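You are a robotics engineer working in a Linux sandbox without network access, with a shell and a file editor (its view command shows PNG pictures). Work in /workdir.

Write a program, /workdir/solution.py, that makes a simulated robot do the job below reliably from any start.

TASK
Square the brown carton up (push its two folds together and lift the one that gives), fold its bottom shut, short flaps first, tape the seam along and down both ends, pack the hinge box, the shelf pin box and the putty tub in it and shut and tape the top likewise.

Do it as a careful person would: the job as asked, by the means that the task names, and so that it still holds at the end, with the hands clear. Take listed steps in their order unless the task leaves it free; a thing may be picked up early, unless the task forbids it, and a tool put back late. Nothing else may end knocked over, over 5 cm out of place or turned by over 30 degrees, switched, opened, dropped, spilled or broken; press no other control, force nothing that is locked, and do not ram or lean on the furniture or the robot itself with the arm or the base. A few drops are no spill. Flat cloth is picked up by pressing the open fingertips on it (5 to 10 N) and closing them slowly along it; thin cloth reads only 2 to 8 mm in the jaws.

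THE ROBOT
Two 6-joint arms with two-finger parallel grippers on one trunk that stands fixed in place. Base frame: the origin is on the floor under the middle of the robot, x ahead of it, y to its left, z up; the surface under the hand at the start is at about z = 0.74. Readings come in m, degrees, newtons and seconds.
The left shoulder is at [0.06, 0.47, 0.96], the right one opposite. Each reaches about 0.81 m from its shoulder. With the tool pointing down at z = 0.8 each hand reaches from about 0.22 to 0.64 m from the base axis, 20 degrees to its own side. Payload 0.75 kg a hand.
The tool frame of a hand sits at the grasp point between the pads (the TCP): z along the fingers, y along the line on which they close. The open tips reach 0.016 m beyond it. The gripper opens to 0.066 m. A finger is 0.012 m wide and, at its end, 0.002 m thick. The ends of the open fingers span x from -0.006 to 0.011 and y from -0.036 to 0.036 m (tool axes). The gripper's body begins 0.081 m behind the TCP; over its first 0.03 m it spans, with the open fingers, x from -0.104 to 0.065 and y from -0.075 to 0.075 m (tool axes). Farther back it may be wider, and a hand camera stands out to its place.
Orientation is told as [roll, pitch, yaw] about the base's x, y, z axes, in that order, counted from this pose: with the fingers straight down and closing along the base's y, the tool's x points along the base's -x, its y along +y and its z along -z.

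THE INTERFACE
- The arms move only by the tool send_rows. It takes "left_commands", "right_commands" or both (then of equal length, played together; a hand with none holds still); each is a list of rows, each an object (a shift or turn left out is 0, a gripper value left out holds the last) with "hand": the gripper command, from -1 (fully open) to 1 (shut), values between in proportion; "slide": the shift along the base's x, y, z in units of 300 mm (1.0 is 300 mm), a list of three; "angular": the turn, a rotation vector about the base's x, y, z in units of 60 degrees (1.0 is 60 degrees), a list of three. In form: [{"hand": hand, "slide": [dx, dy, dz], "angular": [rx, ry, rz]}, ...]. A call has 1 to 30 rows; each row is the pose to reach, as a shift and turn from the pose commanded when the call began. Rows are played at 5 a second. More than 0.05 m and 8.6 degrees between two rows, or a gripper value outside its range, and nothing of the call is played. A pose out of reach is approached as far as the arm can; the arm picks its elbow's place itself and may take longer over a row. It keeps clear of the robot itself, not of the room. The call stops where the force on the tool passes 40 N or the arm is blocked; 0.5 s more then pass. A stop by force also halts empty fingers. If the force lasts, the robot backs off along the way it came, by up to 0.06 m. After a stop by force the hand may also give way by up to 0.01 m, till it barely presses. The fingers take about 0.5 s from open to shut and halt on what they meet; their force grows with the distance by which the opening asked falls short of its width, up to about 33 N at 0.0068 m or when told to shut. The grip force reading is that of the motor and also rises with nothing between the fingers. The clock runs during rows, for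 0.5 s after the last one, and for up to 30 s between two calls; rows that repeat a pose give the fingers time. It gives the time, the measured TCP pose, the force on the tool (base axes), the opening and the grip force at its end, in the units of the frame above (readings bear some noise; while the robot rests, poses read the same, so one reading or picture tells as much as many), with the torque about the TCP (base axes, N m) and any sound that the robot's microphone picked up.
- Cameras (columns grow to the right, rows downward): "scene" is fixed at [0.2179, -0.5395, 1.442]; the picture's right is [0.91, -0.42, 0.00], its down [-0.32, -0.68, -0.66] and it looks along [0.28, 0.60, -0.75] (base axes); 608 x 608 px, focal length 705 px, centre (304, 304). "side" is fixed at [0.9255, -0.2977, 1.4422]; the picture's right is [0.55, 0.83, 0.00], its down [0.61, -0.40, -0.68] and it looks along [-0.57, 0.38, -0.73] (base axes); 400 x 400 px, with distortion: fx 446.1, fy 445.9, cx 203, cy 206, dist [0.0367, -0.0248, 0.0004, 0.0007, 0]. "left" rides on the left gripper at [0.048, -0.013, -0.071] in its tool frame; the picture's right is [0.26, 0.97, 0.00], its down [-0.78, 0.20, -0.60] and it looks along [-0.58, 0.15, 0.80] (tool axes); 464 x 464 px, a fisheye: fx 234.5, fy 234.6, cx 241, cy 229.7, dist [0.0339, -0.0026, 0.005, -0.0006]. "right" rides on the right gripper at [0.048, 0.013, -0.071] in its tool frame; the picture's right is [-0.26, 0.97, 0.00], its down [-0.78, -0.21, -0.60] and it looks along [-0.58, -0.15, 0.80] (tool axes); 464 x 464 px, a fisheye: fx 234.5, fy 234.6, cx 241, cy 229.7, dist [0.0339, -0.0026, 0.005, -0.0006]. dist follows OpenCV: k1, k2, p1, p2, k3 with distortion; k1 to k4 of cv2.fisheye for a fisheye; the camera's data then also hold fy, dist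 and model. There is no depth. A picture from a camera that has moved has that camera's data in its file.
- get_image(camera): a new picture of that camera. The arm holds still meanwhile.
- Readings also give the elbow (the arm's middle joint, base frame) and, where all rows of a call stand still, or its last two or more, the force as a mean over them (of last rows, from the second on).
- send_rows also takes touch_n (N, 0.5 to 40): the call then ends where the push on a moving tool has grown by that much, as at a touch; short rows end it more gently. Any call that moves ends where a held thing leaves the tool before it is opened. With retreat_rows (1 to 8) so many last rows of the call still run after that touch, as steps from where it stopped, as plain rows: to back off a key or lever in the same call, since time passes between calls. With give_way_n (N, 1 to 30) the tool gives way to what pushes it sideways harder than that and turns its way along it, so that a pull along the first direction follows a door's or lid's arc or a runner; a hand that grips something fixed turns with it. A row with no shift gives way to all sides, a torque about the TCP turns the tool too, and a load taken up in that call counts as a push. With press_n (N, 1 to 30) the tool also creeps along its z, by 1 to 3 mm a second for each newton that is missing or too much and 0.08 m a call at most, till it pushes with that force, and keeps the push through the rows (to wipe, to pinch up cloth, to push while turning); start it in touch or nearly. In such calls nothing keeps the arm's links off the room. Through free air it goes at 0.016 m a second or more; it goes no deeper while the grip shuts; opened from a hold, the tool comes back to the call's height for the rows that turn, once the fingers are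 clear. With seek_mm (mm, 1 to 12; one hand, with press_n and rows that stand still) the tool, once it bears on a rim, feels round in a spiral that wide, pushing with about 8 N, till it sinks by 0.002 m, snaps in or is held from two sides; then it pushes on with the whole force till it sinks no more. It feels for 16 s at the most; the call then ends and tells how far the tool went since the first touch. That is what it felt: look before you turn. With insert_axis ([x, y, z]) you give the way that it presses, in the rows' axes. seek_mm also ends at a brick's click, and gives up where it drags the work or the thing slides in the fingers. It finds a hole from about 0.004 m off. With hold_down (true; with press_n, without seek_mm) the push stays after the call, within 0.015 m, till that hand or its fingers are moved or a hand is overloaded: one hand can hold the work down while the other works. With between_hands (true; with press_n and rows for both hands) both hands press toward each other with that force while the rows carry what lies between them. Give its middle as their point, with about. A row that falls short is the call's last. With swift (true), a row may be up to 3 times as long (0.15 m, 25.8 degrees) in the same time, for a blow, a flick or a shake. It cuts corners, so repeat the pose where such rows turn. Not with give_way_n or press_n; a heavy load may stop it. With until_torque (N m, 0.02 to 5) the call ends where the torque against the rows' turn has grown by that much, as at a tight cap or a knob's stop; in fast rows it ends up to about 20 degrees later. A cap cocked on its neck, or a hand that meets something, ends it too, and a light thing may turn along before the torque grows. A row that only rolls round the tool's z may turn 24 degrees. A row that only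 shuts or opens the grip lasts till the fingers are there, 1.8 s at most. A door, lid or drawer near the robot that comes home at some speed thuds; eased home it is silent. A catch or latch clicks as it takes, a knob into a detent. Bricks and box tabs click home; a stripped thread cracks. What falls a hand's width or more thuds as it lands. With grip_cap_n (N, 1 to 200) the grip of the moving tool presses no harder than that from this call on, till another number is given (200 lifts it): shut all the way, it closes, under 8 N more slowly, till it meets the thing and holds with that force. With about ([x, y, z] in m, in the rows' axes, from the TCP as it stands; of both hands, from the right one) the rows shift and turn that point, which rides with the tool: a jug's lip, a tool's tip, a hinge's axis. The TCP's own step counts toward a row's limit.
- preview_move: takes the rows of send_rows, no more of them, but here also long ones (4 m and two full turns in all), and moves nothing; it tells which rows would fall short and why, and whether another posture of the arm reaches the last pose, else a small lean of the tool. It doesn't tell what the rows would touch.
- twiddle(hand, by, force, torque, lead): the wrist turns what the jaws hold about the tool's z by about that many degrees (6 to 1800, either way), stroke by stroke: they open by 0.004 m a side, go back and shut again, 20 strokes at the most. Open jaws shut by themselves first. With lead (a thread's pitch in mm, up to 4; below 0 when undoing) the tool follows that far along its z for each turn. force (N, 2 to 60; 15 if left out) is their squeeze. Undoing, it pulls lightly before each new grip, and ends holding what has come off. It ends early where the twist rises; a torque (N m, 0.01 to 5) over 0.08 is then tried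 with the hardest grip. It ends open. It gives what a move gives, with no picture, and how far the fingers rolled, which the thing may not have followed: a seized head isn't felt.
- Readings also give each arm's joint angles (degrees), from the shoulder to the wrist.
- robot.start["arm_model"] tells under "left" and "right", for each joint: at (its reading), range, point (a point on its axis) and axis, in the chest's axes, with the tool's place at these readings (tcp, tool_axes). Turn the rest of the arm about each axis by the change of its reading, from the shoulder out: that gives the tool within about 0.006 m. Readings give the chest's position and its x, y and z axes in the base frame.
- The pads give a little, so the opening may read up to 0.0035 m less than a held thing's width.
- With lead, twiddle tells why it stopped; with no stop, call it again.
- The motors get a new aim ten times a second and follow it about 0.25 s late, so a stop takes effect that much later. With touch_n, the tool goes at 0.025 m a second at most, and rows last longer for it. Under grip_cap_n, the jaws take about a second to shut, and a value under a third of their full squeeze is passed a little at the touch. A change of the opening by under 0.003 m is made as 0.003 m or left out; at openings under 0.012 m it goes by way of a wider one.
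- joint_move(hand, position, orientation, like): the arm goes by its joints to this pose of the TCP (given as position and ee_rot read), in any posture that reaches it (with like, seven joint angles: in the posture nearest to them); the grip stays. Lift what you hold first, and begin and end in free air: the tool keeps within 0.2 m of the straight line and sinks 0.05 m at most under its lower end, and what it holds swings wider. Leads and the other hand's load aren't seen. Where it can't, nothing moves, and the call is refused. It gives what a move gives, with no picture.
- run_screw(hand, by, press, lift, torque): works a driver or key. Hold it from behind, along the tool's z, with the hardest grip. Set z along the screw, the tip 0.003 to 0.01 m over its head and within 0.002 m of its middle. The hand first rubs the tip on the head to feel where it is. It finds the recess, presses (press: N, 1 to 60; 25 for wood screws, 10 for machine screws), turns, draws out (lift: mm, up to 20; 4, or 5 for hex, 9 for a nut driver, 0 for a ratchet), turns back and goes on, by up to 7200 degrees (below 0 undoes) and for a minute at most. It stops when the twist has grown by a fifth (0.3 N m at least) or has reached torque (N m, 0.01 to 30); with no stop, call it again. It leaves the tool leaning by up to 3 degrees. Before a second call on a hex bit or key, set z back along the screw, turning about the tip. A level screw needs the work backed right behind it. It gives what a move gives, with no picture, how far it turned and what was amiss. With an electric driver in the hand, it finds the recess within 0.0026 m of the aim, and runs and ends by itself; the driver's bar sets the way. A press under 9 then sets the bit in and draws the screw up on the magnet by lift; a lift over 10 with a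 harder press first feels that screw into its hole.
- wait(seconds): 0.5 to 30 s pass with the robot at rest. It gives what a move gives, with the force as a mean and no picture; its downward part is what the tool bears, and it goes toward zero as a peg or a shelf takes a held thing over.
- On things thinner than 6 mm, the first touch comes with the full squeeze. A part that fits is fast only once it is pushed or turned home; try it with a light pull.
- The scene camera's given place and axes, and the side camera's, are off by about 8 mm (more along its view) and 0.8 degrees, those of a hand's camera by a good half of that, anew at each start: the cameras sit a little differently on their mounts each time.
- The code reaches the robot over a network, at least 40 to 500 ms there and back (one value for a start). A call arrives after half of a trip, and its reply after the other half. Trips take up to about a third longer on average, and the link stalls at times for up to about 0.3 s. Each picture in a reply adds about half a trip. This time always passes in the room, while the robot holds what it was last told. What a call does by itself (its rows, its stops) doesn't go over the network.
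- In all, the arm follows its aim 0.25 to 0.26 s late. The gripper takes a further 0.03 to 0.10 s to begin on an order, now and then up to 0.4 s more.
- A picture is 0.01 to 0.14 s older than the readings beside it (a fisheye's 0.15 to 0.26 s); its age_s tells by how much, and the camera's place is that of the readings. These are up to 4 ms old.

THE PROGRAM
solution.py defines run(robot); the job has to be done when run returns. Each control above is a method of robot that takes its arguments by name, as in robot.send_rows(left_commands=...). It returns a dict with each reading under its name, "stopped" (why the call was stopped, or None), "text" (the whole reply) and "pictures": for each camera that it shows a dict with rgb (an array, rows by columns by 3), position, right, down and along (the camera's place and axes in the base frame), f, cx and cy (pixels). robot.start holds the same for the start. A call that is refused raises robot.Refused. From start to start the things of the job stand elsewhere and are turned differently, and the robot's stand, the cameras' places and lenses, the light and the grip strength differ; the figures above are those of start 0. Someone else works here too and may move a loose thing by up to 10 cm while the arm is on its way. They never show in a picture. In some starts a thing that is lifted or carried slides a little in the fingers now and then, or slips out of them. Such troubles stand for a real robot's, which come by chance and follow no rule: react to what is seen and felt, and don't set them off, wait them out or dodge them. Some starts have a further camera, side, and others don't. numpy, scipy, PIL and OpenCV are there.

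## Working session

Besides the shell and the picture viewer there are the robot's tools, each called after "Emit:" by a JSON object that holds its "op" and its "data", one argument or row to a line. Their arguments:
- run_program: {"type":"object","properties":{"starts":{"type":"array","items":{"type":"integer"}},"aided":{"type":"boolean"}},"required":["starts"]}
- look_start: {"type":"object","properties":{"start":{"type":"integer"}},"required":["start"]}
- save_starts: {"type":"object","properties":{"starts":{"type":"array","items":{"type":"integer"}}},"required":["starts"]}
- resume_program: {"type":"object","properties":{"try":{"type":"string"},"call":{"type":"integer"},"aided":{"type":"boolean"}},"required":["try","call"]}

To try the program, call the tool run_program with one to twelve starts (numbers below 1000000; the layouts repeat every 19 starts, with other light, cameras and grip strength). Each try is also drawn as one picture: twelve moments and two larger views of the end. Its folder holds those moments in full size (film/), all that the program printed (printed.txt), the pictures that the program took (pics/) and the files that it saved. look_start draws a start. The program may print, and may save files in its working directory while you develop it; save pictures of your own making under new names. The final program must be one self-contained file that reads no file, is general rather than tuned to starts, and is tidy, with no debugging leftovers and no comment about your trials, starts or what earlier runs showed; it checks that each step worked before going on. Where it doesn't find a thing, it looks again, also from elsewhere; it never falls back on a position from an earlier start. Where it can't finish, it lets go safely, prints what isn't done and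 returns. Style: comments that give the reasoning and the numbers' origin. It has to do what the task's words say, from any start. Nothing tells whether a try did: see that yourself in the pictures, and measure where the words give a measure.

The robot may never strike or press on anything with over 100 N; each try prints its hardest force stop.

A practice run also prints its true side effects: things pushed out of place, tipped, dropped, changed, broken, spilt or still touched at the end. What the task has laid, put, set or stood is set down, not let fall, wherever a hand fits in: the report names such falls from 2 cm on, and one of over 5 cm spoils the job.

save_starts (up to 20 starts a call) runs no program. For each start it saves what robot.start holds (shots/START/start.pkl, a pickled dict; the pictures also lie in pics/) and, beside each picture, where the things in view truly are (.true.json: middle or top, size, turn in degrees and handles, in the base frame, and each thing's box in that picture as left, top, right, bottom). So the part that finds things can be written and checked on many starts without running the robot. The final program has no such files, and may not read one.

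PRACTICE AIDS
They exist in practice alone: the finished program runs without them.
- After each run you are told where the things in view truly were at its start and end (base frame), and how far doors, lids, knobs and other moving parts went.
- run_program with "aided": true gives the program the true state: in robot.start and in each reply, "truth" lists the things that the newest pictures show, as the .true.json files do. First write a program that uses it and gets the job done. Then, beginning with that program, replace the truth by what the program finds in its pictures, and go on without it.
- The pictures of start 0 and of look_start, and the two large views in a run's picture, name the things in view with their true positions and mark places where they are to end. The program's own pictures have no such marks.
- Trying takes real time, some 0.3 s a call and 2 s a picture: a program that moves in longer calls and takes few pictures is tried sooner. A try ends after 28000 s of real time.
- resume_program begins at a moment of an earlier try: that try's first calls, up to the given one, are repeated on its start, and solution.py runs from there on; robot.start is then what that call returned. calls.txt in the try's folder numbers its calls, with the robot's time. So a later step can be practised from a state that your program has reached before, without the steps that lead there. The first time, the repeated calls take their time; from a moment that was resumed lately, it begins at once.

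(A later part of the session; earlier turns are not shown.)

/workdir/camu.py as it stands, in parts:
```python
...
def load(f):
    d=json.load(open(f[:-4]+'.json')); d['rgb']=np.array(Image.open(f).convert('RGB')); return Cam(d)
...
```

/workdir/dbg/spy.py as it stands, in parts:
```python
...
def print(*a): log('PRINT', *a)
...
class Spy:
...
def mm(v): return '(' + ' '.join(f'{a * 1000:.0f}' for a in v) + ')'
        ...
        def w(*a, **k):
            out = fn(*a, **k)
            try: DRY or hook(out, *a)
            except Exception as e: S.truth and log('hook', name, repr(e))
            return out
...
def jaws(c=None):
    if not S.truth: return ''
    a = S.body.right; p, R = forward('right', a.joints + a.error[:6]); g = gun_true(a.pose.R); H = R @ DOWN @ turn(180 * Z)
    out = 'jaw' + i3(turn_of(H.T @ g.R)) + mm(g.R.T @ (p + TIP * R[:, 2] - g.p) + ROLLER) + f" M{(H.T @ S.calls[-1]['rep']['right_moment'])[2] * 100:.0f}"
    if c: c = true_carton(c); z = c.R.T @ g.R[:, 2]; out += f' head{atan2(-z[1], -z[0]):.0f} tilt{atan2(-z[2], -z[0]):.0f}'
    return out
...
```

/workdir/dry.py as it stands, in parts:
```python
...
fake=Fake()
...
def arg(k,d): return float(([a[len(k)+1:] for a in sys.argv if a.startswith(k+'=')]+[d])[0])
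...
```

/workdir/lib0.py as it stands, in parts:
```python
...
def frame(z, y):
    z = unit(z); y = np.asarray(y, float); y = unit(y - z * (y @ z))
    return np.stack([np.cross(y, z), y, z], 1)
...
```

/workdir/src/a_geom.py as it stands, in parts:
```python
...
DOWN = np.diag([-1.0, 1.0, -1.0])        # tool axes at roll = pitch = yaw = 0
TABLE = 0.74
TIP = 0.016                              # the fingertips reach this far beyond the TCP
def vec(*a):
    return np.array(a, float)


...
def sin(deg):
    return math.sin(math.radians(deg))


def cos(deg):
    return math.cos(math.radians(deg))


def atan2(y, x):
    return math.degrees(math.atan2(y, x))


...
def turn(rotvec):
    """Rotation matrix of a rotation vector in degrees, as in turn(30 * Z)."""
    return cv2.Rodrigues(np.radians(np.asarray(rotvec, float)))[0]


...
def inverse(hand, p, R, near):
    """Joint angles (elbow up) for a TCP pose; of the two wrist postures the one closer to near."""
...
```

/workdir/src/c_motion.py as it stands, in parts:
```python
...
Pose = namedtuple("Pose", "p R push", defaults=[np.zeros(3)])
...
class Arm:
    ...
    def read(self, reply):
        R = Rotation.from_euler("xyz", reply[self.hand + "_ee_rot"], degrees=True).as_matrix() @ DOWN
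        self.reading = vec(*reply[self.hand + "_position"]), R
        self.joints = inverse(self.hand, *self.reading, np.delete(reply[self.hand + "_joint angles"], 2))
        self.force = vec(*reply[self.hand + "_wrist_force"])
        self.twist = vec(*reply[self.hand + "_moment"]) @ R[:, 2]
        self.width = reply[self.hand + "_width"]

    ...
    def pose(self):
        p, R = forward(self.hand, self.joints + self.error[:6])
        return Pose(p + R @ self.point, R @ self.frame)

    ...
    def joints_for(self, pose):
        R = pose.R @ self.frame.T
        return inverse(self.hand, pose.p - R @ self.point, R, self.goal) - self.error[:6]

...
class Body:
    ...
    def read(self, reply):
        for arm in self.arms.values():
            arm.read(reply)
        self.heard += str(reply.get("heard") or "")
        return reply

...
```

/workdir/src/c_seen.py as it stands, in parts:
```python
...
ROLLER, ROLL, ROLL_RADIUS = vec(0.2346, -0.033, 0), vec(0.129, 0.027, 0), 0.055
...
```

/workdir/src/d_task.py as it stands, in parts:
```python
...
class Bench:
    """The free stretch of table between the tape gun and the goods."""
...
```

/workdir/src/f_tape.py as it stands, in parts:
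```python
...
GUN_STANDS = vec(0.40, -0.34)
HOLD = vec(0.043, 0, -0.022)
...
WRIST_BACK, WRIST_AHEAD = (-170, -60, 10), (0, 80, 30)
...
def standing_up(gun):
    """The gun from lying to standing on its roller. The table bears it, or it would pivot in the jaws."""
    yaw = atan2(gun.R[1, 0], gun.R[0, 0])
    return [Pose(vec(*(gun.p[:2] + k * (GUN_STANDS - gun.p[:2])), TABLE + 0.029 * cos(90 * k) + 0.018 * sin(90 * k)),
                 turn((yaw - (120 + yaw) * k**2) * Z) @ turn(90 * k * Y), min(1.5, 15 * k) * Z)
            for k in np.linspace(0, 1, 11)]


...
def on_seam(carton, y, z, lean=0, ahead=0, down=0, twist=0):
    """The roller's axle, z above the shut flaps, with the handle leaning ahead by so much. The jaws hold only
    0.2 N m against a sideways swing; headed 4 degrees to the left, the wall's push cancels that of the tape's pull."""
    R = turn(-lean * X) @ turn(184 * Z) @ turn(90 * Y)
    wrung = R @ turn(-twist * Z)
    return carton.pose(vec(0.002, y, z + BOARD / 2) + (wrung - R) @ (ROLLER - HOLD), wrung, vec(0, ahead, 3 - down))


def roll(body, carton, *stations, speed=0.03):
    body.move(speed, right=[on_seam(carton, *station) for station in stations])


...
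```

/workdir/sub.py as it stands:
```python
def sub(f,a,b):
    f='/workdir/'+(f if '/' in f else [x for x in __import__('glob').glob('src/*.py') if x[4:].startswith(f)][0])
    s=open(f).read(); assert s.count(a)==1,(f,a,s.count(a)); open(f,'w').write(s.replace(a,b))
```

```bash
cd /workdir; cat src/a_geom.py dry.py dbg/spy.py mk.sh ex/g3.py lg.sh
```

```text
import math
from collections import namedtuple
from contextlib import contextmanager, suppress

import cv2
import numpy as np
from scipy.optimize import least_squares, minimize
from scipy.spatial.transform import Rotation, Slerp

# ---------------------------------------------------------------- geometry
HANDS = ("left", "right")
SIDE = {"left": 1, "right": -1}          # sign of y on each arm's own side
X, Y, Z = np.eye(3)
DOWN = np.diag([-1.0, 1.0, -1.0])        # tool axes at roll = pitch = yaw = 0
TABLE = 0.74
TIP = 0.016                              # the fingertips reach this far beyond the TCP


def vec(*a):
    return np.array(a, float)


def unit(v):
    return np.asarray(v, float) / np.linalg.norm(v, axis=-1, keepdims=True)


def sin(deg):
    return math.sin(math.radians(deg))


def cos(deg):
    return math.cos(math.radians(deg))


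def atan2(y, x):
    return math.degrees(math.atan2(y, x))


def acos(c):
    return math.degrees(math.acos(max(-1.0, min(1.0, c))))


def wrap(deg, period=360):
    return (deg + period / 2) % period - period / 2


def turn(rotvec):
    """Rotation matrix of a rotation vector in degrees, as in turn(30 * Z)."""
    return cv2.Rodrigues(np.radians(np.asarray(rotvec, float)))[0]


def turn_of(R):
    return Rotation.from_matrix(R).as_rotvec(degrees=True)


def axes(z, y):
    """Tool axes with the fingers along z, closing as nearly along y as they can."""
    z = unit(z)
    y = unit(y - z * (z @ y))
    return np.stack([np.cross(y, z), y, z], 1)


# ---------------------------------------------------------------- arm kinematics
# Link lengths and ranges are those of robot.start["arm_model"]; the left arm mirrors the right.
SHOULDER = vec(0.06, -0.47, 0.96)
UPPER_ARM, FOREARM, WRIST_TO_TCP, ELBOW_KINK = 0.3059, 0.300, 0.1997, 11.31
JOINT_MIN = vec(-175, -104, 2, -175, -105, -175)
JOINT_MAX = vec(175, 70, 178, 175, 126, 175)


def mirror(hand, p, R):
    M = np.diag([1.0, -SIDE[hand], 1.0])
    return M @ p, M @ R @ M


def forward(hand, q):
    """TCP position and tool axes at six joint angles."""
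    plane = turn(q[0] * Z)
    upper = plane @ turn((q[1] + ELBOW_KINK - 90) * Y)
    fore = plane @ turn((q[1] + q[2] - 90) * Y)
    G = fore @ turn(q[3] * X) @ turn(q[4] * Y) @ turn(q[5] * X)
    p = SHOULDER + UPPER_ARM * upper[:, 0] + FOREARM * fore[:, 0] + WRIST_TO_TCP * G[:, 0]
    return mirror(hand, p, np.stack([-G[:, 2], G[:, 1], G[:, 0]], 1))


def inverse(hand, p, R, near):
    """Joint angles (elbow up) for a TCP pose; of the two wrist postures the one closer to near."""
    p, R = mirror(hand, p, R)
    d = p - WRIST_TO_TCP * R[:, 2] - SHOULDER
    span = min(np.linalg.norm(d), UPPER_ARM + FOREARM - 0.003)      # never quite stretched
    rise = atan2(d[2], math.hypot(d[0], d[1]))
    upper = rise + acos((UPPER_ARM**2 + span**2 - FOREARM**2) / (2 * UPPER_ARM * span))
    fore = rise - acos((FOREARM**2 + span**2 - UPPER_ARM**2) / (2 * FOREARM * span))
    arm = [atan2(d[1], d[0]), 90 - upper - ELBOW_KINK, upper + ELBOW_KINK - fore]
    F = turn(arm[0] * Z) @ turn(-fore * Y)
    z = F.T @ R[:, 2]
    roll, bend = atan2(z[1], -z[2]), acos(z[0])
    y = (F @ turn(roll * X) @ turn(bend * Y)).T @ R[:, 1]
    spin = atan2(y[2], y[1])
    both = vec(*arm, roll, bend, spin), vec(*arm, wrap(roll + 180), -bend, wrap(spin + 180))
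    return min(both, key=lambda q: np.abs(q - near).sum())


def jacobian(hand, q):
    """Shift (m) and turn (radians) of the TCP per degree of each joint, 6 x 6."""
    p, R = forward(hand, q)
    columns = []
    for step in 0.01 * np.eye(6):
        p1, R1 = forward(hand, q + step)
        W = R1 @ R.T
        columns.append(np.r_[p1 - p, W[2, 1], W[0, 2], W[1, 0]] / 0.01)
    return np.stack(columns, 1)


"""kinematic dry run of solution.py: python3 dry.py [-v]"""
import sys,pickle,copy
from scipy.spatial import cKDTree
exec(compile(open('/workdir/solution.py').read(),'solution.py','exec'))
DRY=True; print=builtins.print; _cf=Arm.command_for
def box(lo,hi,d=.008):
    g=[np.linspace(a,b,max(2,int((b-a)/d)+2)) for a,b in zip(lo,hi)]
    P=np.stack(np.meshgrid(*g,indexing='ij'),-1); m=np.ones(P.shape[:3],bool); m[1:-1,1:-1,1:-1]=0; return P[m]
BODY={'rail':box((-.025,-.075,.095),(.025,.075,.125)),'bracket':np.r_[box((-.10,-.025,.105),(-.06,.025,.15)),box((-.12,-.025,.125),(-.03,.025,.155))],'cam':box((.025,-.025,.09),(.065,.025,.115)),'wrist':box((-.035,-.035,.125),(.035,.035,.24),.014)}
def cloud(a,w):
    p,R=forward(a.hand,a.goal+a.error[:6]); out=dict(BODY)
    out['finger']=np.array([(x,s*y,h) for h in np.arange(0,.091,.0075) for s in (1,-1) for x in np.linspace(max(-.002-.385*h,-.032),min(.009+.25*h,.03),4) for y in (w/2+.087*h,w/2+min(.003+.385*h,.025))])
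    out={k:p+(v*(1,1,-1)+TIP*Z)@R.T for k,v in out.items()}
    q=a.goal; e=(SHOULDER+UPPER_ARM*(turn(q[0]*Z)@turn((q[1]+ELBOW_KINK-90)*Y))[:,0])*(1,-SIDE[a.hand],1); wr=p-WRIST_TO_TCP*R[:,2]
    F=axes(e-wr,Z+.01*X); out['fore']=wr+box((-.03,-.03,0),(.03,.03,.33),.02)@F.T
    if np.linalg.norm(a.point)>.1:
        G=R@a.frame; r=p+R@a.point; t=np.linspace(0,6.28,30)
        g=np.r_[box((-.06,-.011,-.015),(.06,.011,.015)),box((.222,-.045,-.027),(.247,-.005,.027)),*[np.c_[.129+.055*np.cos(t),.027+.055*np.sin(t),0*t+z] for z in (-.027,0,.027)]]
        out['gun']=r+(g-ROLLER)@G.T
    return out
def carton_cloud(rim,short=None,long=None):
    short=rim.short if short is None else short; long=rim.long if long is None else long
    P=[box((-.0785,-.1135,TABLE-rim.rim[2] if not rim.lying else -.178),(.0785,.1135,0),.005)]; P[0]=P[0][(abs(P[0][:,0])>.078)|(abs(P[0][:,1])>.113)]
    for s in (1,-1):
        for r in np.linspace(0,.076,14):
            P+=[np.array([(s*(.077-r*sin(long)),y,r*cos(long)) for y in np.linspace(-.107,.107,40)]),np.array([(x,s*(.112-r*sin(short)),r*cos(short)-.0035) for x in np.linspace(-.072,.072,28)])]
    return rim.rim+np.concatenate(P)@rim.R.T
WORLD={}
def world(name,*a,**k):
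    if not a: WORLD.pop(name,0)
    else: WORLD[name]=cKDTree(carton_cloud(*a,**k) if name=='carton' else box(*a))
GYAW=float(([a[2:] for a in sys.argv if a[:2]=='g=']+[8])[0]); FLAT=vec(.38,float(([a[2:] for a in sys.argv if a[:2]=='y=']+[-.02])[0]),0); import warnings; warnings.simplefilter('ignore')
world('goods',(.22,FLAT[1]+.279,.74),(.56,.46,.792)); world('roll',(.3,-.45,.74),(.5,FLAT[1]-.213,.798))
lg={}; W={'left':.066,'right':.066}; last={}
def note(k,v,lim):
    if v<lim: lg[k]=min(lg.get(k,9e9),v)
def check(a,pose):
    q0=a.goal; out=_cf(a,pose); q=a.goal; h=a.hand[0].upper()
    qc=inverse(a.hand,*out,q)
    note(h+' elbow',min(q[2],qc[2]),42); note(h+' q6',abs(q[4]),10); note(h+' -step',-np.abs(q-q0).max()*(not fake.jumping),-22)
    for i,m in enumerate(np.minimum(q-JOINT_MIN,JOINT_MAX-q)):
        if i!=2: note(f'{h} lim{(1,2,4,5,6,7)[i]}',m,9)
    fake.clouds[a.hand].append(copy.copy(a))
    return out
Arm.command_for=check
class Fake:
    Refused=RuntimeError; jumping=False
    def __init__(s): s.start=pickle.load(open('shots/0/start.pkl','rb')); s.clouds={h:[] for h in HANDS}; s.t=0; s.start['truth']=None
    def reply(s,arms=None):
        r={'stopped':None}
        for h in HANDS:
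            q=arms[h]['goal'] if arms else S.body.arms[h].goal; p,R=forward(h,q)
            r.update({h+'_position':p,h+'_ee_rot':Rotation.from_matrix(R@DOWN).as_euler('xyz',degrees=True),h+'_joint angles':np.insert(q,2,0),h+'_wrist_force':[0,0,0],h+'_width':max(W[h],getattr(s,'held',0)*(h=='left'))})
        return r
    def scan(s):
        n=max(map(len,s.clouds.values())); s.t+=n/5+.7
        for i in sorted({*range(0,n,2),n-1}):
            C={h:cloud(s.clouds[h][i] if len(s.clouds[h])>i else S.body.arms[h],W[h]) for h in HANDS}
            T=cKDTree(np.concatenate(list(C['right'].values())))
            for k,P in C['left'].items(): note('hands:'+k,T.query(P,distance_upper_bound=.03)[0].min()*1000,22)
            for h in HANDS:
                if not s.clouds[h]: continue
                for k,P in C[h].items():
                    t=h[0].upper()+k+'/'
                    if k!='finger': note(t+'table',(P[:,2].min()-TABLE)*1000,12)
                    note(t+'plate',np.maximum(P[:,0]-.17,P[:,2]-.83).min()*1000,12)
                    note(t+'placard',np.maximum(.61+(P[:,2]-.74)*.3-P[:,0],np.maximum(abs(P[:,1])-.26,P[:,2]-1.02)).min()*1000,12)
                    for w,T in WORLD.items():
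                        if k!='finger' and not (k=='gun' and (w=='roll' or 'tape' in where(3))): note(t+w,T.query(P,distance_upper_bound=.02)[0].min()*1000,9)
        if lg or '-v' in sys.argv:
            print(f'<{S.n+1}>',where(4).split('<',2)[2],', '.join(f'{k} {v:.0f}' for k,v in lg.items()),*([h[0].upper()+i3(a.goal) for h,a in S.body.arms.items() if s.clouds[h]] if '-v' in sys.argv else []))
        lg.clear(); s.clouds={h:[] for h in HANDS}
    def send_rows(s,**k):
        for h in HANDS:
            rows=k.get(h+'_commands',[]); prev=(np.zeros(3),np.eye(3))
            for r in rows:
                now=(vec(*r['slide'])*.3,turn(vec(*r['angular'])*60))
                note(h+' -rowmm',-np.linalg.norm(now[0]-prev[0])*1000,-47); note(h+' -rowdeg',-np.linalg.norm(turn_of(now[1]@prev[1].T)),-8.2); prev=now
                if 'hand' in r: W[h]=float(np.clip(.03-.04*r['hand'],0,.066))
        s.scan(); return s.reply()
    def joint_move(s,**k): lg.pop(k['hand'][0].upper()+' -step',0); s.scan(); s.t+=3; return s.reply()
    def wait(s,seconds): s.t+=seconds; return s.reply()
    def get_image(s,camera): return {'pictures':s.start['pictures']}
fake=Fake()
if RESUME: fake.start.update(fake.reply(pickle.loads(RESUME)['arms']))
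def arg(k,d): return float(([a[len(k)+1:] for a in sys.argv if a.startswith(k+'=')]+[d])[0])
def survey(b):
    for x,y,z,*t in SURVEY: b.move(**{h: Pose(vec(x, SIDE[h] * y, z), leaning(h, *t)) for h in HANDS})
    return Carton(arg('x',.38),FLAT[1]-.075,arg('yaw',0),True,0,0,0,2)
Body.look=lambda b,*h:[None]*len(h)
class Sight:
    def __init__(s,*a): pass
    def contrast(s,*a): return 1
def fit_carton(v,g):
    c=g[0]; k=where(2).split('<')[1].split(':')[0]; world('carton')
    if not c.lying and (c.yaw>30 or c.lower and not c.short): world('carton',c,*((90,90) if c.yaw>30 else ()))
    return c,1
fit_lying_gun=lambda v:(lying_gun(arg('gx',.43),FLAT[1]-arg('gap',.213)-.055,GYAW),1)
fit_held_gun=lambda v,t:(in_jaws(t,arg('piv',-4),0,.043,-.023),1); bare_spots=lambda *a:[]; lies_inside=lambda *a:True
def fit_good(v,g): fake.held=g.size[1]; return Pose(vec(arg('px',.43)-.085*GOODS.index(g),arg('py',.38),.752+g.size[2]),turn(arg('pyaw',90)*Z)),1
holds_gun=lambda b:W['right']<.03
if __name__=='__main__':
    run(fake); print('time',round(fake.t),'calls',S.n)
# ---- development only
import pickle, sys, builtins, traceback
for _k, _v in list(globals().items()):
    if isinstance(_v, type) and _v.__module__ == __name__: _v.__module__ = 'builtins'; setattr(builtins, _k, _v)
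np.set_printoptions(precision=3, suppress=True, linewidth=170)
LOG = []; DRY = False
def log(*a): LOG.append(f'[{S.n}] ' + ' '.join(map(str, a))); DRY and builtins.print(LOG[-1])
def print(*a): log('PRINT', *a)
def where(k=1):
    f = sys._getframe(); out = []
    while f:
        if f.f_globals is globals() and f.f_code.co_name not in ('f', 'w', 'move', 'call', 'where', 'note', 'both', 'look', '<genexpr>', 'roll', '<lambda>') and f.f_code.co_name[0] != '_': out.append(f'{f.f_code.co_name}:{f.f_lineno - f.f_code.co_firstlineno}')
        f = f.f_back
    return '<'.join(out[:k])
class Spy:
    def __init__(s, robot):
        s.r = robot; s.start = robot.start; s.Refused = robot.Refused; s.n = 0; s.truth = {}; s.seen = set(); s.pics = []; s.calls = []; s.body = None; s.heard = []; s.rest = {}
    def note(s, rep):
        T = {t['name'].replace('brown carton ', ''): t for t in rep.get('truth') or []}
        if T: s.truth.update(T); s.seen = set(T)
        for k, h in (('red tape gun', 'right'), ('returns board', ''), *((g.name, 'left') for g in GOODS)):
            if k in T:
                c = vec(*T[k]['centre']); held = h and .015 < rep.get(h + '_width', s.body.arms[h].width if s.body else 1) < .056 and (h == 'right' or np.linalg.norm(c - s.body.arms[h].reading[0]) < .25)
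                boxed = h == 'left' and 'inside' in s.truth and np.linalg.norm((c - s.truth['inside']['top'])[:2]) < .13
                if k in s.rest and np.linalg.norm(c - s.rest[k]) > .004 and not held and not boxed: log('MOVED', k, mm(s.rest[k]), mm(c), 't', T[k].get('tilt'), where(2))
                if k not in s.rest or np.linalg.norm(c - s.rest[k]) > .004: s.rest[k] = c
    def __getattr__(s, name):
        def f(**kw):
            try: rep = getattr(s.r, name)(**kw)
            except s.Refused as e: log('REFUSED', where(2), e); raise
            s.n += 1; s.note(rep)
            if rep.get('stopped'): log('STOP', where(2), rep['stopped'][:100])
            if rep.get('heard'): s.heard.append(rep['heard'])
            for k in rep:
                if k not in s.start and k not in ('taken', 'stops so far', 'heard') and not k.startswith('stopped') and 'mean force' not in k and 'joints allow' not in k: log('KEY', where(2), k[:28], ':', str(rep[k])[:90])
            if name == 'get_image':
                c = kw['camera']; a = s.body.arms.get(c)
                s.pics.append(dict(n=s.n, tag=where(2), cam=c, data={k: v for k, v in rep['pictures'][c].items() if k != 'rgb'}, joints=a and a.joints, error=a and a.error, cast=a and a.cast, truth=dict(s.truth), seen=s.seen, poses={h: a.pose for h, a in s.body.arms.items()}))
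            elif 'left_position' in rep:
                s.calls.append(dict(n=s.n, where=where(2), rep={k: v for k, v in rep.items() if k not in ('pictures', 'text')}, arms={h: dict(a.__dict__) for h, a in s.body.arms.items()}))
            return rep
        return f
def mm(v): return '(' + ' '.join(f'{a * 1000:.0f}' for a in v) + ')'
def i3(v): return mm(np.array(v) / 1000)
def state():
    T = {k: S.truth[k] for k in S.seen}; out = []
    for n, t in sorted(T.items(), key=lambda a: a[0].split()[::-1]):
        if 'flap' in n and min(abs(t['now']), abs(t['now'] - 91)) > 1.5: out.append(''.join(w[0] for w in n.split()[:2]).upper() + f"={t['now']:.0f}")
    w = [t['now'] if n != 'back wall' else 180 - t['now'] for n, t in T.items() if 'wall' in n]
    if w and abs(w[0] - 90) > 1.5: out.append(f'W={w[0]:.0f}')
    h = S.heard; S.heard = []
    return ' '.join(out + h)
def st(tag='', hs=HANDS):
    log(tag, ' '.join(h[0].upper() + mm(a.pose[0]) + 'e' + mm(a.pose[0] - a.aim[0]) + 'F' + i3(a.force) for h, a in S.body.arms.items() if h in hs), state())
def mark(name, **more):
    if not DRY: pickle.dump(dict(n=S.n, arms={h: dict(a.__dict__) for h, a in S.body.arms.items()}, truth=S.truth, **more), open(f'mark_{name}.pkl', 'wb'))
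def gun_true(G0):
    t=S.truth['red tape gun']; c=np.array(t['centre']); h=np.array(t['handles'][0])
    def res(x):
        G=turn(x)@G0
        return np.r_[(G@vec(0.0931,0.0176,0)-(c-h))*1000, wrap(atan2(G[1,0],G[0,0])-t['yaw'])*math.hypot(G[0,0],G[1,0])*1.5, (acos(G[2,2])-t['tilt'])*1.5, x*0.005]
    G=turn(least_squares(res,np.ones(3)).x)@G0
    return Pose((h+c-G@vec(0.0931,0.0176,0))/2+G@vec(.2346,-.033,0),G)
def true_carton(c):
    T = S.truth; w = [T[k]['centre'] for k in ('brown carton', 'back wall')] if {'brown carton', 'back wall'} <= S.seen else [T[k]['centre'] for k in ('left wall', 'right wall')]
    if c.wall < 80 and 'left wall' in T: w = [T[k]['pivot'] for k in ('front top flap', 'front bottom flap')]
    return c.at((*np.mean(w, 0)[:2], c.yaw + wrap(T.get('brown carton', T.get('inside'))['yaw'] - 90 - c.yaw, 180)))
def after(name):
    def deco(hook):
        fn = globals()[name]
        def w(*a, **k):
            out = fn(*a, **k)
            try: DRY or hook(out, *a)
            except Exception as e: S.truth and log('hook', name, repr(e))
            return out
        globals()[name] = w
    return deco
def _carton(c):
    return f'{mm(c[:2])} {c.yaw:.0f} {"lying" if c.lying else ""} s{c.short} l{c.long} w{c.wall:.0f}' + (' err' + i3(np.subtract(c[:3], true_carton(c)[:3]) * (1000, 1000, 1)) if S.truth else '')
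@after('survey')
def _(c, b): log('flat', _carton(c), *[i3(a.error[:6]) for a in b.arms.values()])
@after('fit_carton')
def _(out, views, guesses): S.pics[-1]['guesses'] = [tuple(g) for g in guesses]; mark(S.n, c=out[0]); log(where(2).split('<')[1], _carton(out[0]), f'q{out[1]:.2f}', state())
@after('fit_lying_gun')
def _(out, views): g = out[0]; log(where(), mm(g.p[:2]), round(atan2(g.R[1, 0], g.R[0, 0])), f'q{out[1]:.2f}', 'err' + mm(g.p - gun_true(g.R).p) if S.truth else '')
@after('fit_held_gun')
def _(out, v, tips): g = out[0]; log('   ', where(2).split('<')[1], 'gun moved', mm(g.R.T @ (g.p - S.body.right.pose.p)), f'q{out[1]:.2f}', 'err' + mm(g.R.T @ (g.p - gun_true(g.R).p)) if S.truth else '')
@after('fit_good')
def _(out, views, g): log(where(), g.name, mm(out[0].p), f'q{out[1]:.2f}', 'err' + mm(out[0].p - S.truth[g.name]['centre'] - g.size[2] / 2 * Z) if S.truth else '')
@after('bare_spots')
def _(out, views, c): S.pics[-1]['carton'] = tuple(c); log('BARE', out)
def _goods(c): return ' '.join(f"{k[:5]}{mm(c.R.T @ (vec(*t['centre']) - vec(c.x, c.y, 0)))}t{t.get('tilt')}" for k, t in S.truth.items() if k in S.seen and k in [g.name for g in GOODS] and abs(t['centre'][1] - c.y) < .15)
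@after('lies_inside')
def _(out, views, c, g): log('inside', out, _goods(c))
@after('roll')
def _(out, b, c, *stn):
    a = b.right; t = gun_true(a.pose.R) if S.truth else a.pose; G = c.R.T @ t.R
    if S.truth: c = true_carton(c)
    log('  roll', mm(stn[-1][:2]), mm(c.R.T @ (t.p - c.rim - .002 * Z)), round(atan2(-G[1, 0], -G[2, 0])), 'slip', mm(c.R.T @ (t.p - a.pose.p)), jaws(c), state())
def jaws(c=None):
    if not S.truth: return ''
    a = S.body.right; p, R = forward('right', a.joints + a.error[:6]); g = gun_true(a.pose.R); H = R @ DOWN @ turn(180 * Z)
    out = 'jaw' + i3(turn_of(H.T @ g.R)) + mm(g.R.T @ (p + TIP * R[:, 2] - g.p) + ROLLER) + f" M{(H.T @ S.calls[-1]['rep']['right_moment'])[2] * 100:.0f}"
    if c: c = true_carton(c); z = c.R.T @ g.R[:, 2]; out += f' head{atan2(-z[1], -z[0]):.0f} tilt{atan2(-z[2], -z[0]):.0f}'
    return out
_contrast = Sight.contrast
def _c(s, *a):
    q = _contrast(s, *a)
    if q < .62 and where().split(':')[0] in ('reach_folds', 'tape', 'survey'): log('  check', where(), f'{q:.2f}')
    return q
Sight.contrast = _c
_init = Body.__init__
def _i(b, robot): _init(b, robot); S.body = b
Body.__init__ = _i
_run = run
def run(robot):
    global S, M
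    S = Spy(robot); S.note(robot.start)
    try:
        if 'main' in globals():
            b = Body(S)
            if RESUME:
                M = pickle.loads(RESUME); S.n = M['n']; S.truth = {**M['truth'], **S.truth}; b.unsure = set()
                for h in HANDS: b.arms[h].__dict__.update(M['arms'][h])
                b.read(robot.start)
            main(b)
        else: _run(S)
    except Exception as e: log('EXC', repr(e), [f'{f.name}:{f.lineno}' for f in traceback.extract_tb(e.__traceback__)][1:])
    finally:
        if not DRY:
            pickle.dump(S.pics, open('pics.pkl', 'wb')); pickle.dump(S.calls, open('calls.pkl', 'wb')); open('log.txt', 'w').write('\n'.join(LOG) + '\n'); builtins.print(LOG[-1])
#!/bin/bash
# ./mk.sh ex/eN.py [mark.pkl]
cd /workdir; (cat src/*.py dbg/spy.py; python3 -c "
import sys
print('RESUME =', repr(open(sys.argv[1],'rb').read()) if len(sys.argv)>1 else None)" $2; cat $1) > solution.py; python3 -m py_compile solution.py
[ -n "$2" ] && python3 -c "from dev import *;print('call',pickle.load(open('$2','rb'))['n'])"; true
_tu = tape_up_first_end; N = [0]
def tape_up_first_end(b, c):
    _tu(b, c); N[0] += 1
_td = tape_down_last_end
def tape_down_last_end(b, c):
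    if N[0] == 1: raise Hindered('test')
    _td(b, c)
def main(b):
    c = M['c'] if DRY else find_carton(b, M['c'])
    bench = Bench.__new__(Bench); bench.gun = find_gun(b); bench.left_edge = .27
    seal(b, c, bench)
#!/bin/bash
# ./lg.sh RUN : short logs (drops good-looking vision lines)
for d in /workdir/runs/$1*; do echo "== $d"; python3 - $d/log.txt <<'P'
import sys,re
rolls=[]
for l in open(sys.argv[1]):
    l=l.rstrip(); q=re.search(r' q(-?[\d.]+)',l); e=re.search(r'err\(([^)]*)\)',l)
    if '  roll' in l:
        m=re.match(r'\[\d+\]\s+roll \(.*?\) (\(.*?\)) (-?\d+) slip.*? F \(.*?\)(.*)',l); rolls.append(m[1]+m[2]+m[3].replace('rip','r').replace(',','').replace(' ','')); continue
    if rolls: print('  rolls',*rolls); rolls=[]
    if 'Done:' in l: continue
    if q and float(q[1])>.6 and (not e or max(abs(float(x)) for x in e[1].split())<8) and re.search('find_g|put_in|take_gun|pack:',l): continue
    print(l[:170])
P
done
```

```bash
cd /workdir; cat calls.py; cut -c1-200 runs/062_start5/log.txt | head -40
```

```text
from dev import *
D=sorted(glob.glob('/workdir/runs/'+sys.argv[1]+'*'))[-1]; lo,hi=map(int,sys.argv[2:4]); keys=sys.argv[4:]
def mm(v): return '(' + ' '.join(f'{a * 1000:.0f}' for a in v) + ')'
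for c in pickle.load(open(D+'/calls.pkl','rb')):
    if lo<=c['n']<=hi:
        r=c['rep']; T={t['name'].replace('brown carton ',''):t for t in r.get('truth') or []}; o=[]
        for h in HANDS:
            a=Arm(h); a.__dict__.update(c['arms'][h]); a.read(r); o.append(h[0].upper()+mm(a.pose.p)+'e'+mm(a.pose.p-a.aim.p)+'F'+mm(a.force/1000)+f'w{a.width*1000:.0f}')
        print(c['n'],*o,*[k[:9]+'='+(f"{t['now']:.0f}" if 'now' in t else mm(t['centre'])+f"y{t['yaw']:.0f}t{t['tilt']}") for k,t in sorted(T.items()) if any(q in k for q in keys)],r.get('heard') or '',r.get('stopped') or '')
[130] main:1 (387 -7) 39  s85 l50 w90 err(-2 1 -1) q0.75 BB=49 FB=50 LB=87 RB=87
[133] find_gun:3 (581 -370) 5 q0.81 err(-3 1 -0)
[136] find_gun:3 (580 -369) 5 q0.83 err(-3 1 0)
[140] take_gun:5 (581 -370) 4 q0.77 err(-2 0 -0)
[147] STOP seal:8<main:3 stopped in row 23 (right hand): the held thing left the tool; the commanded pose is now the measured
[147] PRINT Backing off: stopped in row 23 (right hand): the held thing left the tool; the commanded pose is now the measured one
[152]     lay_gun_down:10 gun moved (6 -5 -7) q0.59 err(-1 -4 -4)
[161] seal:13 (386 -6) 39  s85 l50 w90 err(-4 2 -1) q0.77 BB=49 FB=50 LB=87 RB=87
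[164] find_gun:3 (578 -362) 2 q0.80 err(-2 2 0)
[168] take_gun:5 (578 -362) 2 q0.77 err(-2 1 0)
[179]     tape:2 gun moved (2 1 -20) q0.62 err(-1 -5 -5)
[186]   roll (-145 -56) (-6 -141 -61) 1 slip (-2 -3 -1) jaw(-6 -3 -1)(42 -5 -25) M-13 head10 tilt-0 
[189]   roll (-126 -56) (-5 -127 -62) 4 slip (-4 -8 -2) jaw(-8 -3 0)(41 -4 -26) M27 head12 tilt-1 
[190]   roll (-126 -56) (-2 -125 -64) 2 slip (2 -31 -8) jaw(-6 -3 8)(40 -4 -25) M89 head8 tilt0 
[191]   roll (-126 -56) (-2 -126 -66) 2 slip (3 -43 -13) jaw(-5 -2 12)(39 -4 -25) M85 head8 tilt0 
[192]   roll (-126 -56) (3 -126 -67) 2 slip (8 -51 -18) jaw(-1 -1 15)(39 -6 -25) M102 head3 tilt1 
[193]   roll (-126 -56) (2 -124 -67) 1 slip (8 -58 -22) jaw(-2 -1 17)(38 -5 -24) M112 head3 tilt1 
[194]   roll (-126 8) (3 -126 -1) 1 slip (9 -62 -24) jaw(-2 -1 18)(38 -5 -25) M90 head4 tilt1 rip, rip
[195]   roll (-100 35) (9 -98 16) 0 slip (14 -5 -10) jaw(-2 1 1)(35 -5 -25) M-7 head5 tilt3 
[197]     tape_up_first_end:5 gun moved (9 -3 -17) q0.52 err(-2 -9 -4)
[198]   roll (-100 20) (-6 -102 12) -1 slip (-3 -7 -2) jaw(-0 1 0)(35 -6 -25) M-10 head4 tilt-1 
[200]   roll (-104 12) (-6 -106 11) -1 slip (-4 -6 -1) jaw(-1 1 -0)(35 -5 -25) M-30 head4 tilt0 
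[201]   roll (-70 12) (-6 -72 11) -1 slip (-4 -6 -1) jaw(2 0 -0)(35 -7 -24) M-18 head1 tilt-1 rip
[205]   roll (0 12) (-5 -8 11) 10 slip (-5 -6 -1) jaw(-0 0 -0)(34 -6 -25) M9 head3 tilt-1 rip, rip
[206]   roll (108 12) (-2 93 11) 16 slip (-4 -8 -1) jaw(2 1 0)(34 -6 -25) M35 head1 tilt-1 rip, rip, rip
[206] PRINT Backing off: test
[208]   roll (-170 75) (-10 -171 71) -1 slip (-5 -6 -1) jaw(-0 0 -0)(35 -6 -25) M-12 head3 tilt-1 snap
[213]     lay_gun_down:10 gun moved (-0 -0 1) q0.54 err(-1 -6 -1)
[214] REFUSED lay_gun_down:11<seal:11 row 19 steps farther than a row can; nothing moved
[214] PRINT Backing off: row 19 steps farther than a row can; nothing moved
[219]     lay_gun_down:10 gun moved (18 3 -56) q0.35 err(9 -2 -23)
[220] REFUSED lay_gun_down:11<seal:11 row 19 steps farther than a row can; nothing moved
[220] PRINT Backing off: row 19 steps farther than a row can; nothing moved
[225]     lay_gun_down:10 gun moved (65 -1 -74) q0.32 err(7 9 -27)
[226] REFUSED lay_gun_down:11<seal:11 row 12 steps farther than a row can; nothing moved
[226] PRINT Backing off: row 12 steps farther than a row can; nothing moved
[235] seal:13 (383 11) 37  s90 l85 w90 err(-3 2 -2) q0.74 
[239] BARE [14, 15, 16]
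[243] MOVED red tape gun (325 -264 769) (326 -270 769) t 0 shove:9<shift:12
[248] shift:13 (471 54) 39  s90 l85 w90 err(-0 1 0) q0.74 
```

```bash
cd /workdir; python3 calls.py 062 178 210 'left wall' 'right wall'; python3 calls.py 062 144 149 'gun'
```

```text
178 L(390 182 1075)e(-0 -1 5)F(-1 1 0)w66 R(504 -148 947)e(-4 4 -3)F(-6 -3 -4)w22 left wall=90 right wal=90  
180 L(383 -6 1001)e(-2 -0 6)F(-4 6 -2)w66 R(521 -137 947)e(-4 4 -3)F(-4 -3 -5)w22 left wall=90 right wal=90  
181 L(385 -7 998)e(-1 -1 3)F(-3 5 -2)w66 R(522 -137 947)e(-3 4 -3)F(-3 -3 -4)w22 left wall=90 right wal=90  
182 L(386 -6 994)e(-0 -0 -1)F(1 -2 2)w66 R(521 -137 947)e(-4 4 -2)F(-3 -3 -4)w22 left wall=90 right wal=90  
183 L(386 -6 994)e(-0 -0 -1)F(0 -1 2)w66 R(521 -137 947)e(-4 4 -2)F(-3 -2 -4)w22 left wall=90 right wal=90  
185 L(385 -4 924)e(-1 2 -3)F(1 -2 14)w65 R(522 -137 947)e(-3 4 -2)F(-2 -3 -4)w22 left wall=90 right wal=90  
186 L(385 -4 924)e(-1 2 -3)F(0 -2 15)w65 R(475 -117 860)e(-4 0 -4)F(1 -0 -2)w22 left wall=90 right wal=90  
187 L(385 -4 924)e(-1 2 -3)F(1 -2 15)w65 R(478 -117 861)e(-2 -0 -3)F(-6 -4 -4)w22 left wall=90 right wal=90  
188 L(385 -4 924)e(-1 2 -3)F(0 -1 16)w65 R(478 -117 862)e(-1 -0 -2)F(1 1 -8)w22 left wall=90 right wal=90  
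189 L(385 -4 924)e(-1 2 -3)F(1 -1 16)w65 R(466 -100 859)e(-2 2 -4)F(7 3 -7)w22 left wall=90 right wal=90  
190 L(385 -4 924)e(-1 2 -3)F(-0 -0 16)w65 R(447 -82 864)e(7 -9 -9)F(7 0 -6)w24 left wall=90 right wal=90  
191 L(385 -4 924)e(-1 2 -3)F(1 -1 15)w65 R(439 -75 867)e(8 -11 -11)F(6 -0 -7)w25 left wall=90 right wal=90  
192 L(385 -4 924)e(-1 2 -3)F(0 2 16)w65 R(434 -69 871)e(11 -14 -14)F(7 -1 -7)w25 left wall=90 right wal=90  
193 L(385 -4 924)e(-1 2 -3)F(0 -1 15)w65 R(427 -63 875)e(12 -16 -16)F(8 -2 -8)w27 left wall=90 right wal=90  
194 L(385 -3 924)e(-1 2 -3)F(1 0 14)w65 R(427 -60 942)e(11 -14 -13)F(4 -4 -5)w27 left wall=90 right wal=90 rip, rip 
195 L(385 -3 924)e(-1 2 -3)F(0 -1 14)w65 R(446 -82 946)e(-5 0 -8)F(0 0 -8)w22 left wall=90 right wal=90  
196 L(385 -3 924)e(-1 2 -3)F(-0 -1 15)w65 R(446 -82 947)e(-5 0 -8)F(1 -0 -8)w22 left wall=90 right wal=90  
198 L(385 -3 924)e(-1 2 -3)F(0 -0 14)w65 R(448 -81 933)e(-3 0 -6)F(2 1 -8)w22 left wall=90 right wal=90  
199 L(385 -3 924)e(-1 2 -3)F(0 -1 16)w65 R(450 -81 939)e(-1 1 -1)F(3 2 -6)w22 left wall=90 right wal=90  
200 L(385 -3 924)e(-1 2 -3)F(1 -2 13)w65 R(452 -85 932)e(-2 0 1)F(1 0 6)w22 left wall=90 right wal=90  
201 L(385 -3 924)e(-1 2 -3)F(0 -2 14)w65 R(430 -60 932)e(-2 -1 0)F(-1 -5 4)w22 left wall=90 right wal=90 rip 
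202 L(368 18 978)e(1 0 1)F(5 -6 1)w66 R(430 -60 932)e(-2 -1 0)F(-2 -4 3)w22 left wall=90 right wal=90  
203 L(427 40 976)e(1 -0 9)F(-2 1 2)w0 R(430 -60 932)e(-2 -1 0)F(-1 -3 3)w22 left wall=90 right wal=90  
204 L(426 43 924)e(-0 3 -3)F(-0 1 14)w0 R(430 -59 932)e(-2 -1 0)F(-1 -2 3)w22 left wall=90 right wal=90  
205 L(426 43 924)e(-0 3 -3)F(0 1 15)w0 R(392 -9 932)e(4 -4 0)F(-0 -5 6)w22 left wall=90 right wal=90 rip, rip 
206 L(426 43 924)e(-0 3 -3)F(1 1 14)w0 R(326 72 932)e(8 -7 0)F(0 -6 6)w22 left wall=90 right wal=90 rip, rip, rip 
207 L(426 43 925)e(-0 3 -2)F(0 0 15)w0 R(312 81 983)e(-7 2 -10)F(2 2 -6)w22 left wall=90 right wal=90  
208 L(426 43 925)e(-0 3 -2)F(-1 0 14)w0 R(492 -136 992)e(-4 -0 -3)F(-5 -2 -5)w22 left wall=90 right wal=90 snap 
209 L(425 42 1010)e(-1 2 2)F(1 -0 -3)w0 R(492 -136 992)e(-3 -0 -2)F(-5 -3 -5)w22 left wall=90 right wal=90  
210 L(425 42 1010)e(-1 2 2)F(1 -0 -4)w0 R(491 -136 1005)e(-2 0 -7)F(3 1 -7)w22 left wall=90 right wal=90  
144 L(388 185 1072)e(-2 2 2)F(2 -0 0)w66 R(390 -352 749)e(2 0 2)F(-2 -0 2)w45 red tape =(438 -333 769)y5t0  
145 L(388 185 1072)e(-2 2 2)F(2 -1 -0)w66 R(388 -352 746)e(0 0 -1)F(-3 -1 1)w45 red tape =(438 -333 769)y5t0  
146 L(387 185 1072)e(-3 2 2)F(2 -1 -0)w66 R(388 -352 746)e(-0 0 -1)F(-1 -1 3)w22 red tape =(439 -336 771)y5t4  
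147 L(387 185 1073)e(-3 2 3)F(-0 0 -1)w66 R(454 -354 766)e(25 -9 1)F(0 -0 -1)w22 red tape =(459 -275 882)y-59t59  stopped in row 23 (right hand): the held thing left the tool; the commanded pose is now the measured one
148 L(386 186 1079)e(-2 0 6)F(6 -3 1)w66 R(454 -354 766)e(-0 -0 0)F(-0 -0 -0)w22 red tape =(459 -275 882)y-59t59  
149 L(385 186 1079)e(-2 1 6)F(5 -2 2)w66 R(456 -356 789)e(2 -2 2)F(1 0 -8)w22 red tape =(461 -275 903)y-58t59  
```

```bash
cd /workdir; cat > cpos.py <<'E'
from dev import *
D=sorted(glob.glob('/workdir/runs/'+sys.argv[1]+'*'))[-1]; lo,hi=map(int,sys.argv[2:4]); last=None
for c in pickle.load(open(D+'/calls.pkl','rb')):
    if lo<=c['n']<=hi:
        T={t['name'].replace('brown carton ',''):t for t in c['rep'].get('truth') or []}
        try: w=np.mean([T[k]['centre'] for k in ('left wall','right wall')],0); y=T['brown carton']['yaw']-90
        except KeyError: continue
        s=f"({w[0]*1000:.0f} {w[1]*1000:.0f} {w[2]*1000:.0f}) {y:.0f}"
        if s!=last: print(c['n'],c['where'][:40],s)
        last=s
E
python3 cpos.py 062 178 260
```

```text
178 pause:1<sight_gun:2 (389 -8 866) 40
185 tape:7<seal:9 (390 -8 866) 40
228 grip:1<leave_gun:2 (386 8 866) 39
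229 leave_gun:4<seal:12 (386 10 866) 39
241 shove:7<shift:12 (385 11 866) 38
242 shove:8<shift:12 (472 53 866) 38
243 shove:9<shift:12 (471 53 866) 39
254 shove:7<shift:12 (470 54 866) 38
255 shove:8<shift:12 (502 2 866) 0
256 shove:9<shift:12 (502 1 866) 0
```

```bash
cd /workdir
python3 - <<'E'
from sub import sub
sub('f_','''def standing_up(gun):
    """The gun from lying to standing on its roller. The table bears it, or it would pivot in the jaws."""
    yaw = atan2(gun.R[1, 0], gun.R[0, 0])
    return [Pose(vec(*(gun.p[:2] + k * (GUN_STANDS - gun.p[:2])), TABLE + 0.029 * cos(90 * k) + 0.018 * sin(90 * k)),
                 turn((yaw - (120 + yaw) * k**2) * Z) @ turn(90 * k * Y), min(1.5, 15 * k) * Z)
            for k in np.linspace(0, 1, 11)]
''','''def standing_up(arm, gun):
    """The gun from lying to standing on its roller. The table bears it, or it would pivot in the jaws."""
    yaw, way = atan2(gun.R[1, 0], gun.R[0, 0]), []
    for k in np.linspace(0, 1, 11):
        p = vec(*(gun.p[:2] + k * (GUN_STANDS - gun.p[:2])), TABLE + 0.029 * cos(90 * k) + 0.018 * sin(90 * k))
        R = turn((yaw - (120 + yaw) * k**2) * Z) @ turn(90 * k * Y)
        way.append(off_the_stop(arm, [Pose(p + (rocked - R) @ ROLLER, rocked, min(1.5, 15 * k) * Z)
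                                      for rocked in (R @ turn(lean * X) for lean in range(25))]))
    return way
''')
sub('f_','''def on_handle(arm, gun):
    """Deep on the handle, next to the heavy roll. The hand leans sideways by as much as keeps
    the forearm's roll 7 degrees off its stop."""
    for lean in range(4, 18):
        R = gun.R @ turn(lean * X) @ turn(8 * Y) @ turn(180 * Z) @ DOWN
        p = gun.p + gun.R @ (HOLD - ROLLER)
        if -168 < inverse("right", p - TIP * R[:, 2], R, vec(0, 0, 0, *WRIST_BACK))[3] - arm.error[3] < 0:
            break
    return p, R
''','''def off_the_stop(arm, poses):
    """The first of these poses that keeps the forearm's roll 7 degrees off its stop, with the wrist bent back."""
    return next((pose for pose in poses if -168 < arm.joints_for(pose, WRIST_BACK)[3] < -45), poses[-1])


def on_handle(arm, gun):
    """Deep on the handle, next to the heavy roll, and leaning sideways no more than the wrist needs."""
    return off_the_stop(arm, [Pose(gun.p + gun.R @ (HOLD - ROLLER),
                                   gun.R @ turn(lean * X) @ turn(8 * Y) @ turn(180 * Z) @ DOWN) for lean in range(4, 18)])
''')
sub('f_','p, R = on_handle(body.right, gun)','p, R, _ = on_handle(body.right, gun)')
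sub('f_','p, R = on_handle(body.right, close)','p, R, _ = on_handle(body.right, close)')
sub('f_','standing_up(place)','standing_up(body.right, place)')
sub('f_','standing_up(gun))','standing_up(body.right, gun))')
sub('f_','if contrast > 0.25:      # the fingers hide half of the outline','if contrast > 0.4:      # the fingers hide part of the outline')
sub('f_','(-0.13, 0.035), (-0.1, 0.035)','(-0.13, 0.045), (-0.1, 0.045)')
sub('c_m','''    def joints_for(self, pose):
        R = pose.R @ self.frame.T
        return inverse(self.hand, pose.p - R @ self.point, R, self.goal) - self.error[:6]''','''    def joints_for(self, pose, wrist=None):
        R, near = pose.R @ self.frame.T, np.r_[self.goal[:3], wrist] if wrist else self.goal
        return inverse(self.hand, pose.p - R @ self.point, R, near) - self.error[:6]''')
E
sed -i "s/h+'_wrist_force':\[0,0,0\],/h+'_wrist_force':[0,0,0],h+'_moment':R[:,2]*getattr(s,'M',0),/" dry.py
python3 - <<'E'
s=open('/workdir/dry.py').read()
s=s.replace("if __name__=='__main__':","_os=on_seam\ndef on_seam(c,*a):\n    fake.M=2*(len(a)>5 and abs(a[5])>=arg('tw',26)); return _os(c,*a)\nif arg('tx',0): Bench.for_taping=vec(arg('tx',0),arg('ty',0),arg('tyaw',40))\nif __name__=='__main__':")
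open('/workdir/dry.py','w').write(s)
E
./mk.sh ex/none.py; python3 dry.py | cut -c1-190
```

```text
<25> push_open:16<square_up:5 Rbracket/roll 5
Done: square the carton up
<36> carry:3<tip_over:15 Lrail/goods 3, Lcam/goods 1, Lwrist/goods 6, Rwrist/roll 4
<37> carry:5<tip_over:15 Lrail/goods 1, Lcam/goods 1, Lwrist/goods 6, Rwrist/roll 5
<38> carry:6<tip_over:15 Lcam/goods 1
<57> crease_long_flaps:3<fold_shut:12 hands:rail 18, hands:finger 18
<59> crease_long_flaps:5<fold_shut:12 hands:rail 18
Done: fold the bottom shut
<69> take_gun:4<seal:5 R lim5 6
<70> take_gun:10<seal:5 R lim5 6
<71> take_gun:10<seal:5 R lim5 7
<72> grip:1<take_gun:12 R lim5 8
<73> seal:8<job:8 R lim5 8, R lim6 8, Rgun/table 2
<74> seal:8<job:8 Rgun/table 6
<79> wring:4<tape_up_first_end:3 Rgun/carton 0
<80> wring:6<tape_up_first_end:3 Rgun/carton 0
<81> wring:6<tape_up_first_end:3 Rgun/carton 2
<82> wring:6<tape_up_first_end:3 Rgun/carton 8
<83> wring:6<tape_up_first_end:3 Rgun/carton 4
<84> wring:6<tape_up_first_end:3 Rgun/carton 1
<96> wring:4<tape_down_last_end:4 Rgun/carton 1
<97> wring:6<tape_down_last_end:4 Rgun/carton 1
<106> lift_off:6<seal:10 Rgun/carton 1
<112> lay_gun_down:11<seal:11 R lim6 6, Rgun/table 6
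<113> lay_gun_down:11<seal:11 R lim6 5, R lim5 7, Rgun/table -3
<114> grip:1<leave_gun:2 R lim5 9
<115> leave_gun:4<seal:12 R lim5 5
Done: tape the bottom
<131> carry:3<tip_over:15 Lrail/goods 4, Lcam/goods 1, Lwrist/goods 6, Rwrist/roll 6
<132> carry:5<tip_over:15 Lrail/goods 4, Lcam/goods 1, Lwrist/goods 6, Rwrist/roll 6
<133> carry:6<tip_over:15 Lcam/goods 1
<134> carry:7<tip_over:15 Lcam/goods 1
<144> set_down:2<pack:6 Lcam/carton 1, Lbracket/carton 1
<145> grip:1<set_down:3 Lbracket/carton 1, Lcam/carton 1
<146> set_down:4<pack:6 Lbracket/carton 1, Lcam/carton 1
Done: pack the hinge box
<156> set_down:2<pack:6 Lcam/carton 2, Lbracket/carton 1
<157> grip:1<set_down:3 Lbracket/carton 1, Lcam/carton 5
<158> set_down:4<pack:6 Lbracket/carton 3, Lcam/carton 2
Done: pack the shelf pin box
<168> set_down:2<pack:6 Lcam/carton 1, Lrail/carton 8, Lbracket/carton 1
<169> grip:1<set_down:3 Lrail/carton 8, Lbracket/carton 1, Lcam/carton 6
<170> set_down:4<pack:6 Lrail/carton 8, Lbracket/carton 1, Lcam/carton 2
Done: pack the putty tub
<174> crease_short_flaps:3<fold_shut:12 Lcam/carton 0, Rcam/carton 0, Lrail/carton 5, Rrail/carton 5
<188> crease_long_flaps:3<fold_shut:12 hands:rail 18, hands:finger 18
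<190> crease_long_flaps:5<fold_shut:12 hands:rail 18
Done: fold the top shut
<200> take_gun:4<seal:5 R lim5 6
<201> take_gun:10<seal:5 R lim5 6
<202> take_gun:10<seal:5 R lim5 7
<203> grip:1<take_gun:12 R lim5 8
<204> seal:8<job:17 R lim5 8, R lim6 8, Rgun/table 2
<205> seal:8<job:17 Rgun/table 6
<210> wring:4<tape_up_first_end:3 Rgun/carton 0
<211> wring:6<tape_up_first_end:3 Rgun/carton 0
<212> wring:6<tape_up_first_end:3 Rgun/carton 2
<213> wring:6<tape_up_first_end:3 Rgun/carton 8
<214> wring:6<tape_up_first_end:3 Rgun/carton 4
<215> wring:6<tape_up_first_end:3 Rgun/carton 1
<227> wring:4<tape_down_last_end:4 Rgun/carton 1
<228> wring:6<tape_down_last_end:4 Rgun/carton 1
<237> lift_off:6<seal:10 Rgun/carton 1
<243> lay_gun_down:11<seal:11 R lim6 6, Rgun/table 6
<244> lay_gun_down:11<seal:11 R lim6 5, R lim5 7, Rgun/table -3
<245> grip:1<leave_gun:2 R lim5 9
<246> leave_gun:4<seal:12 R lim5 5
Done: tape the top
time 696 calls 249
```

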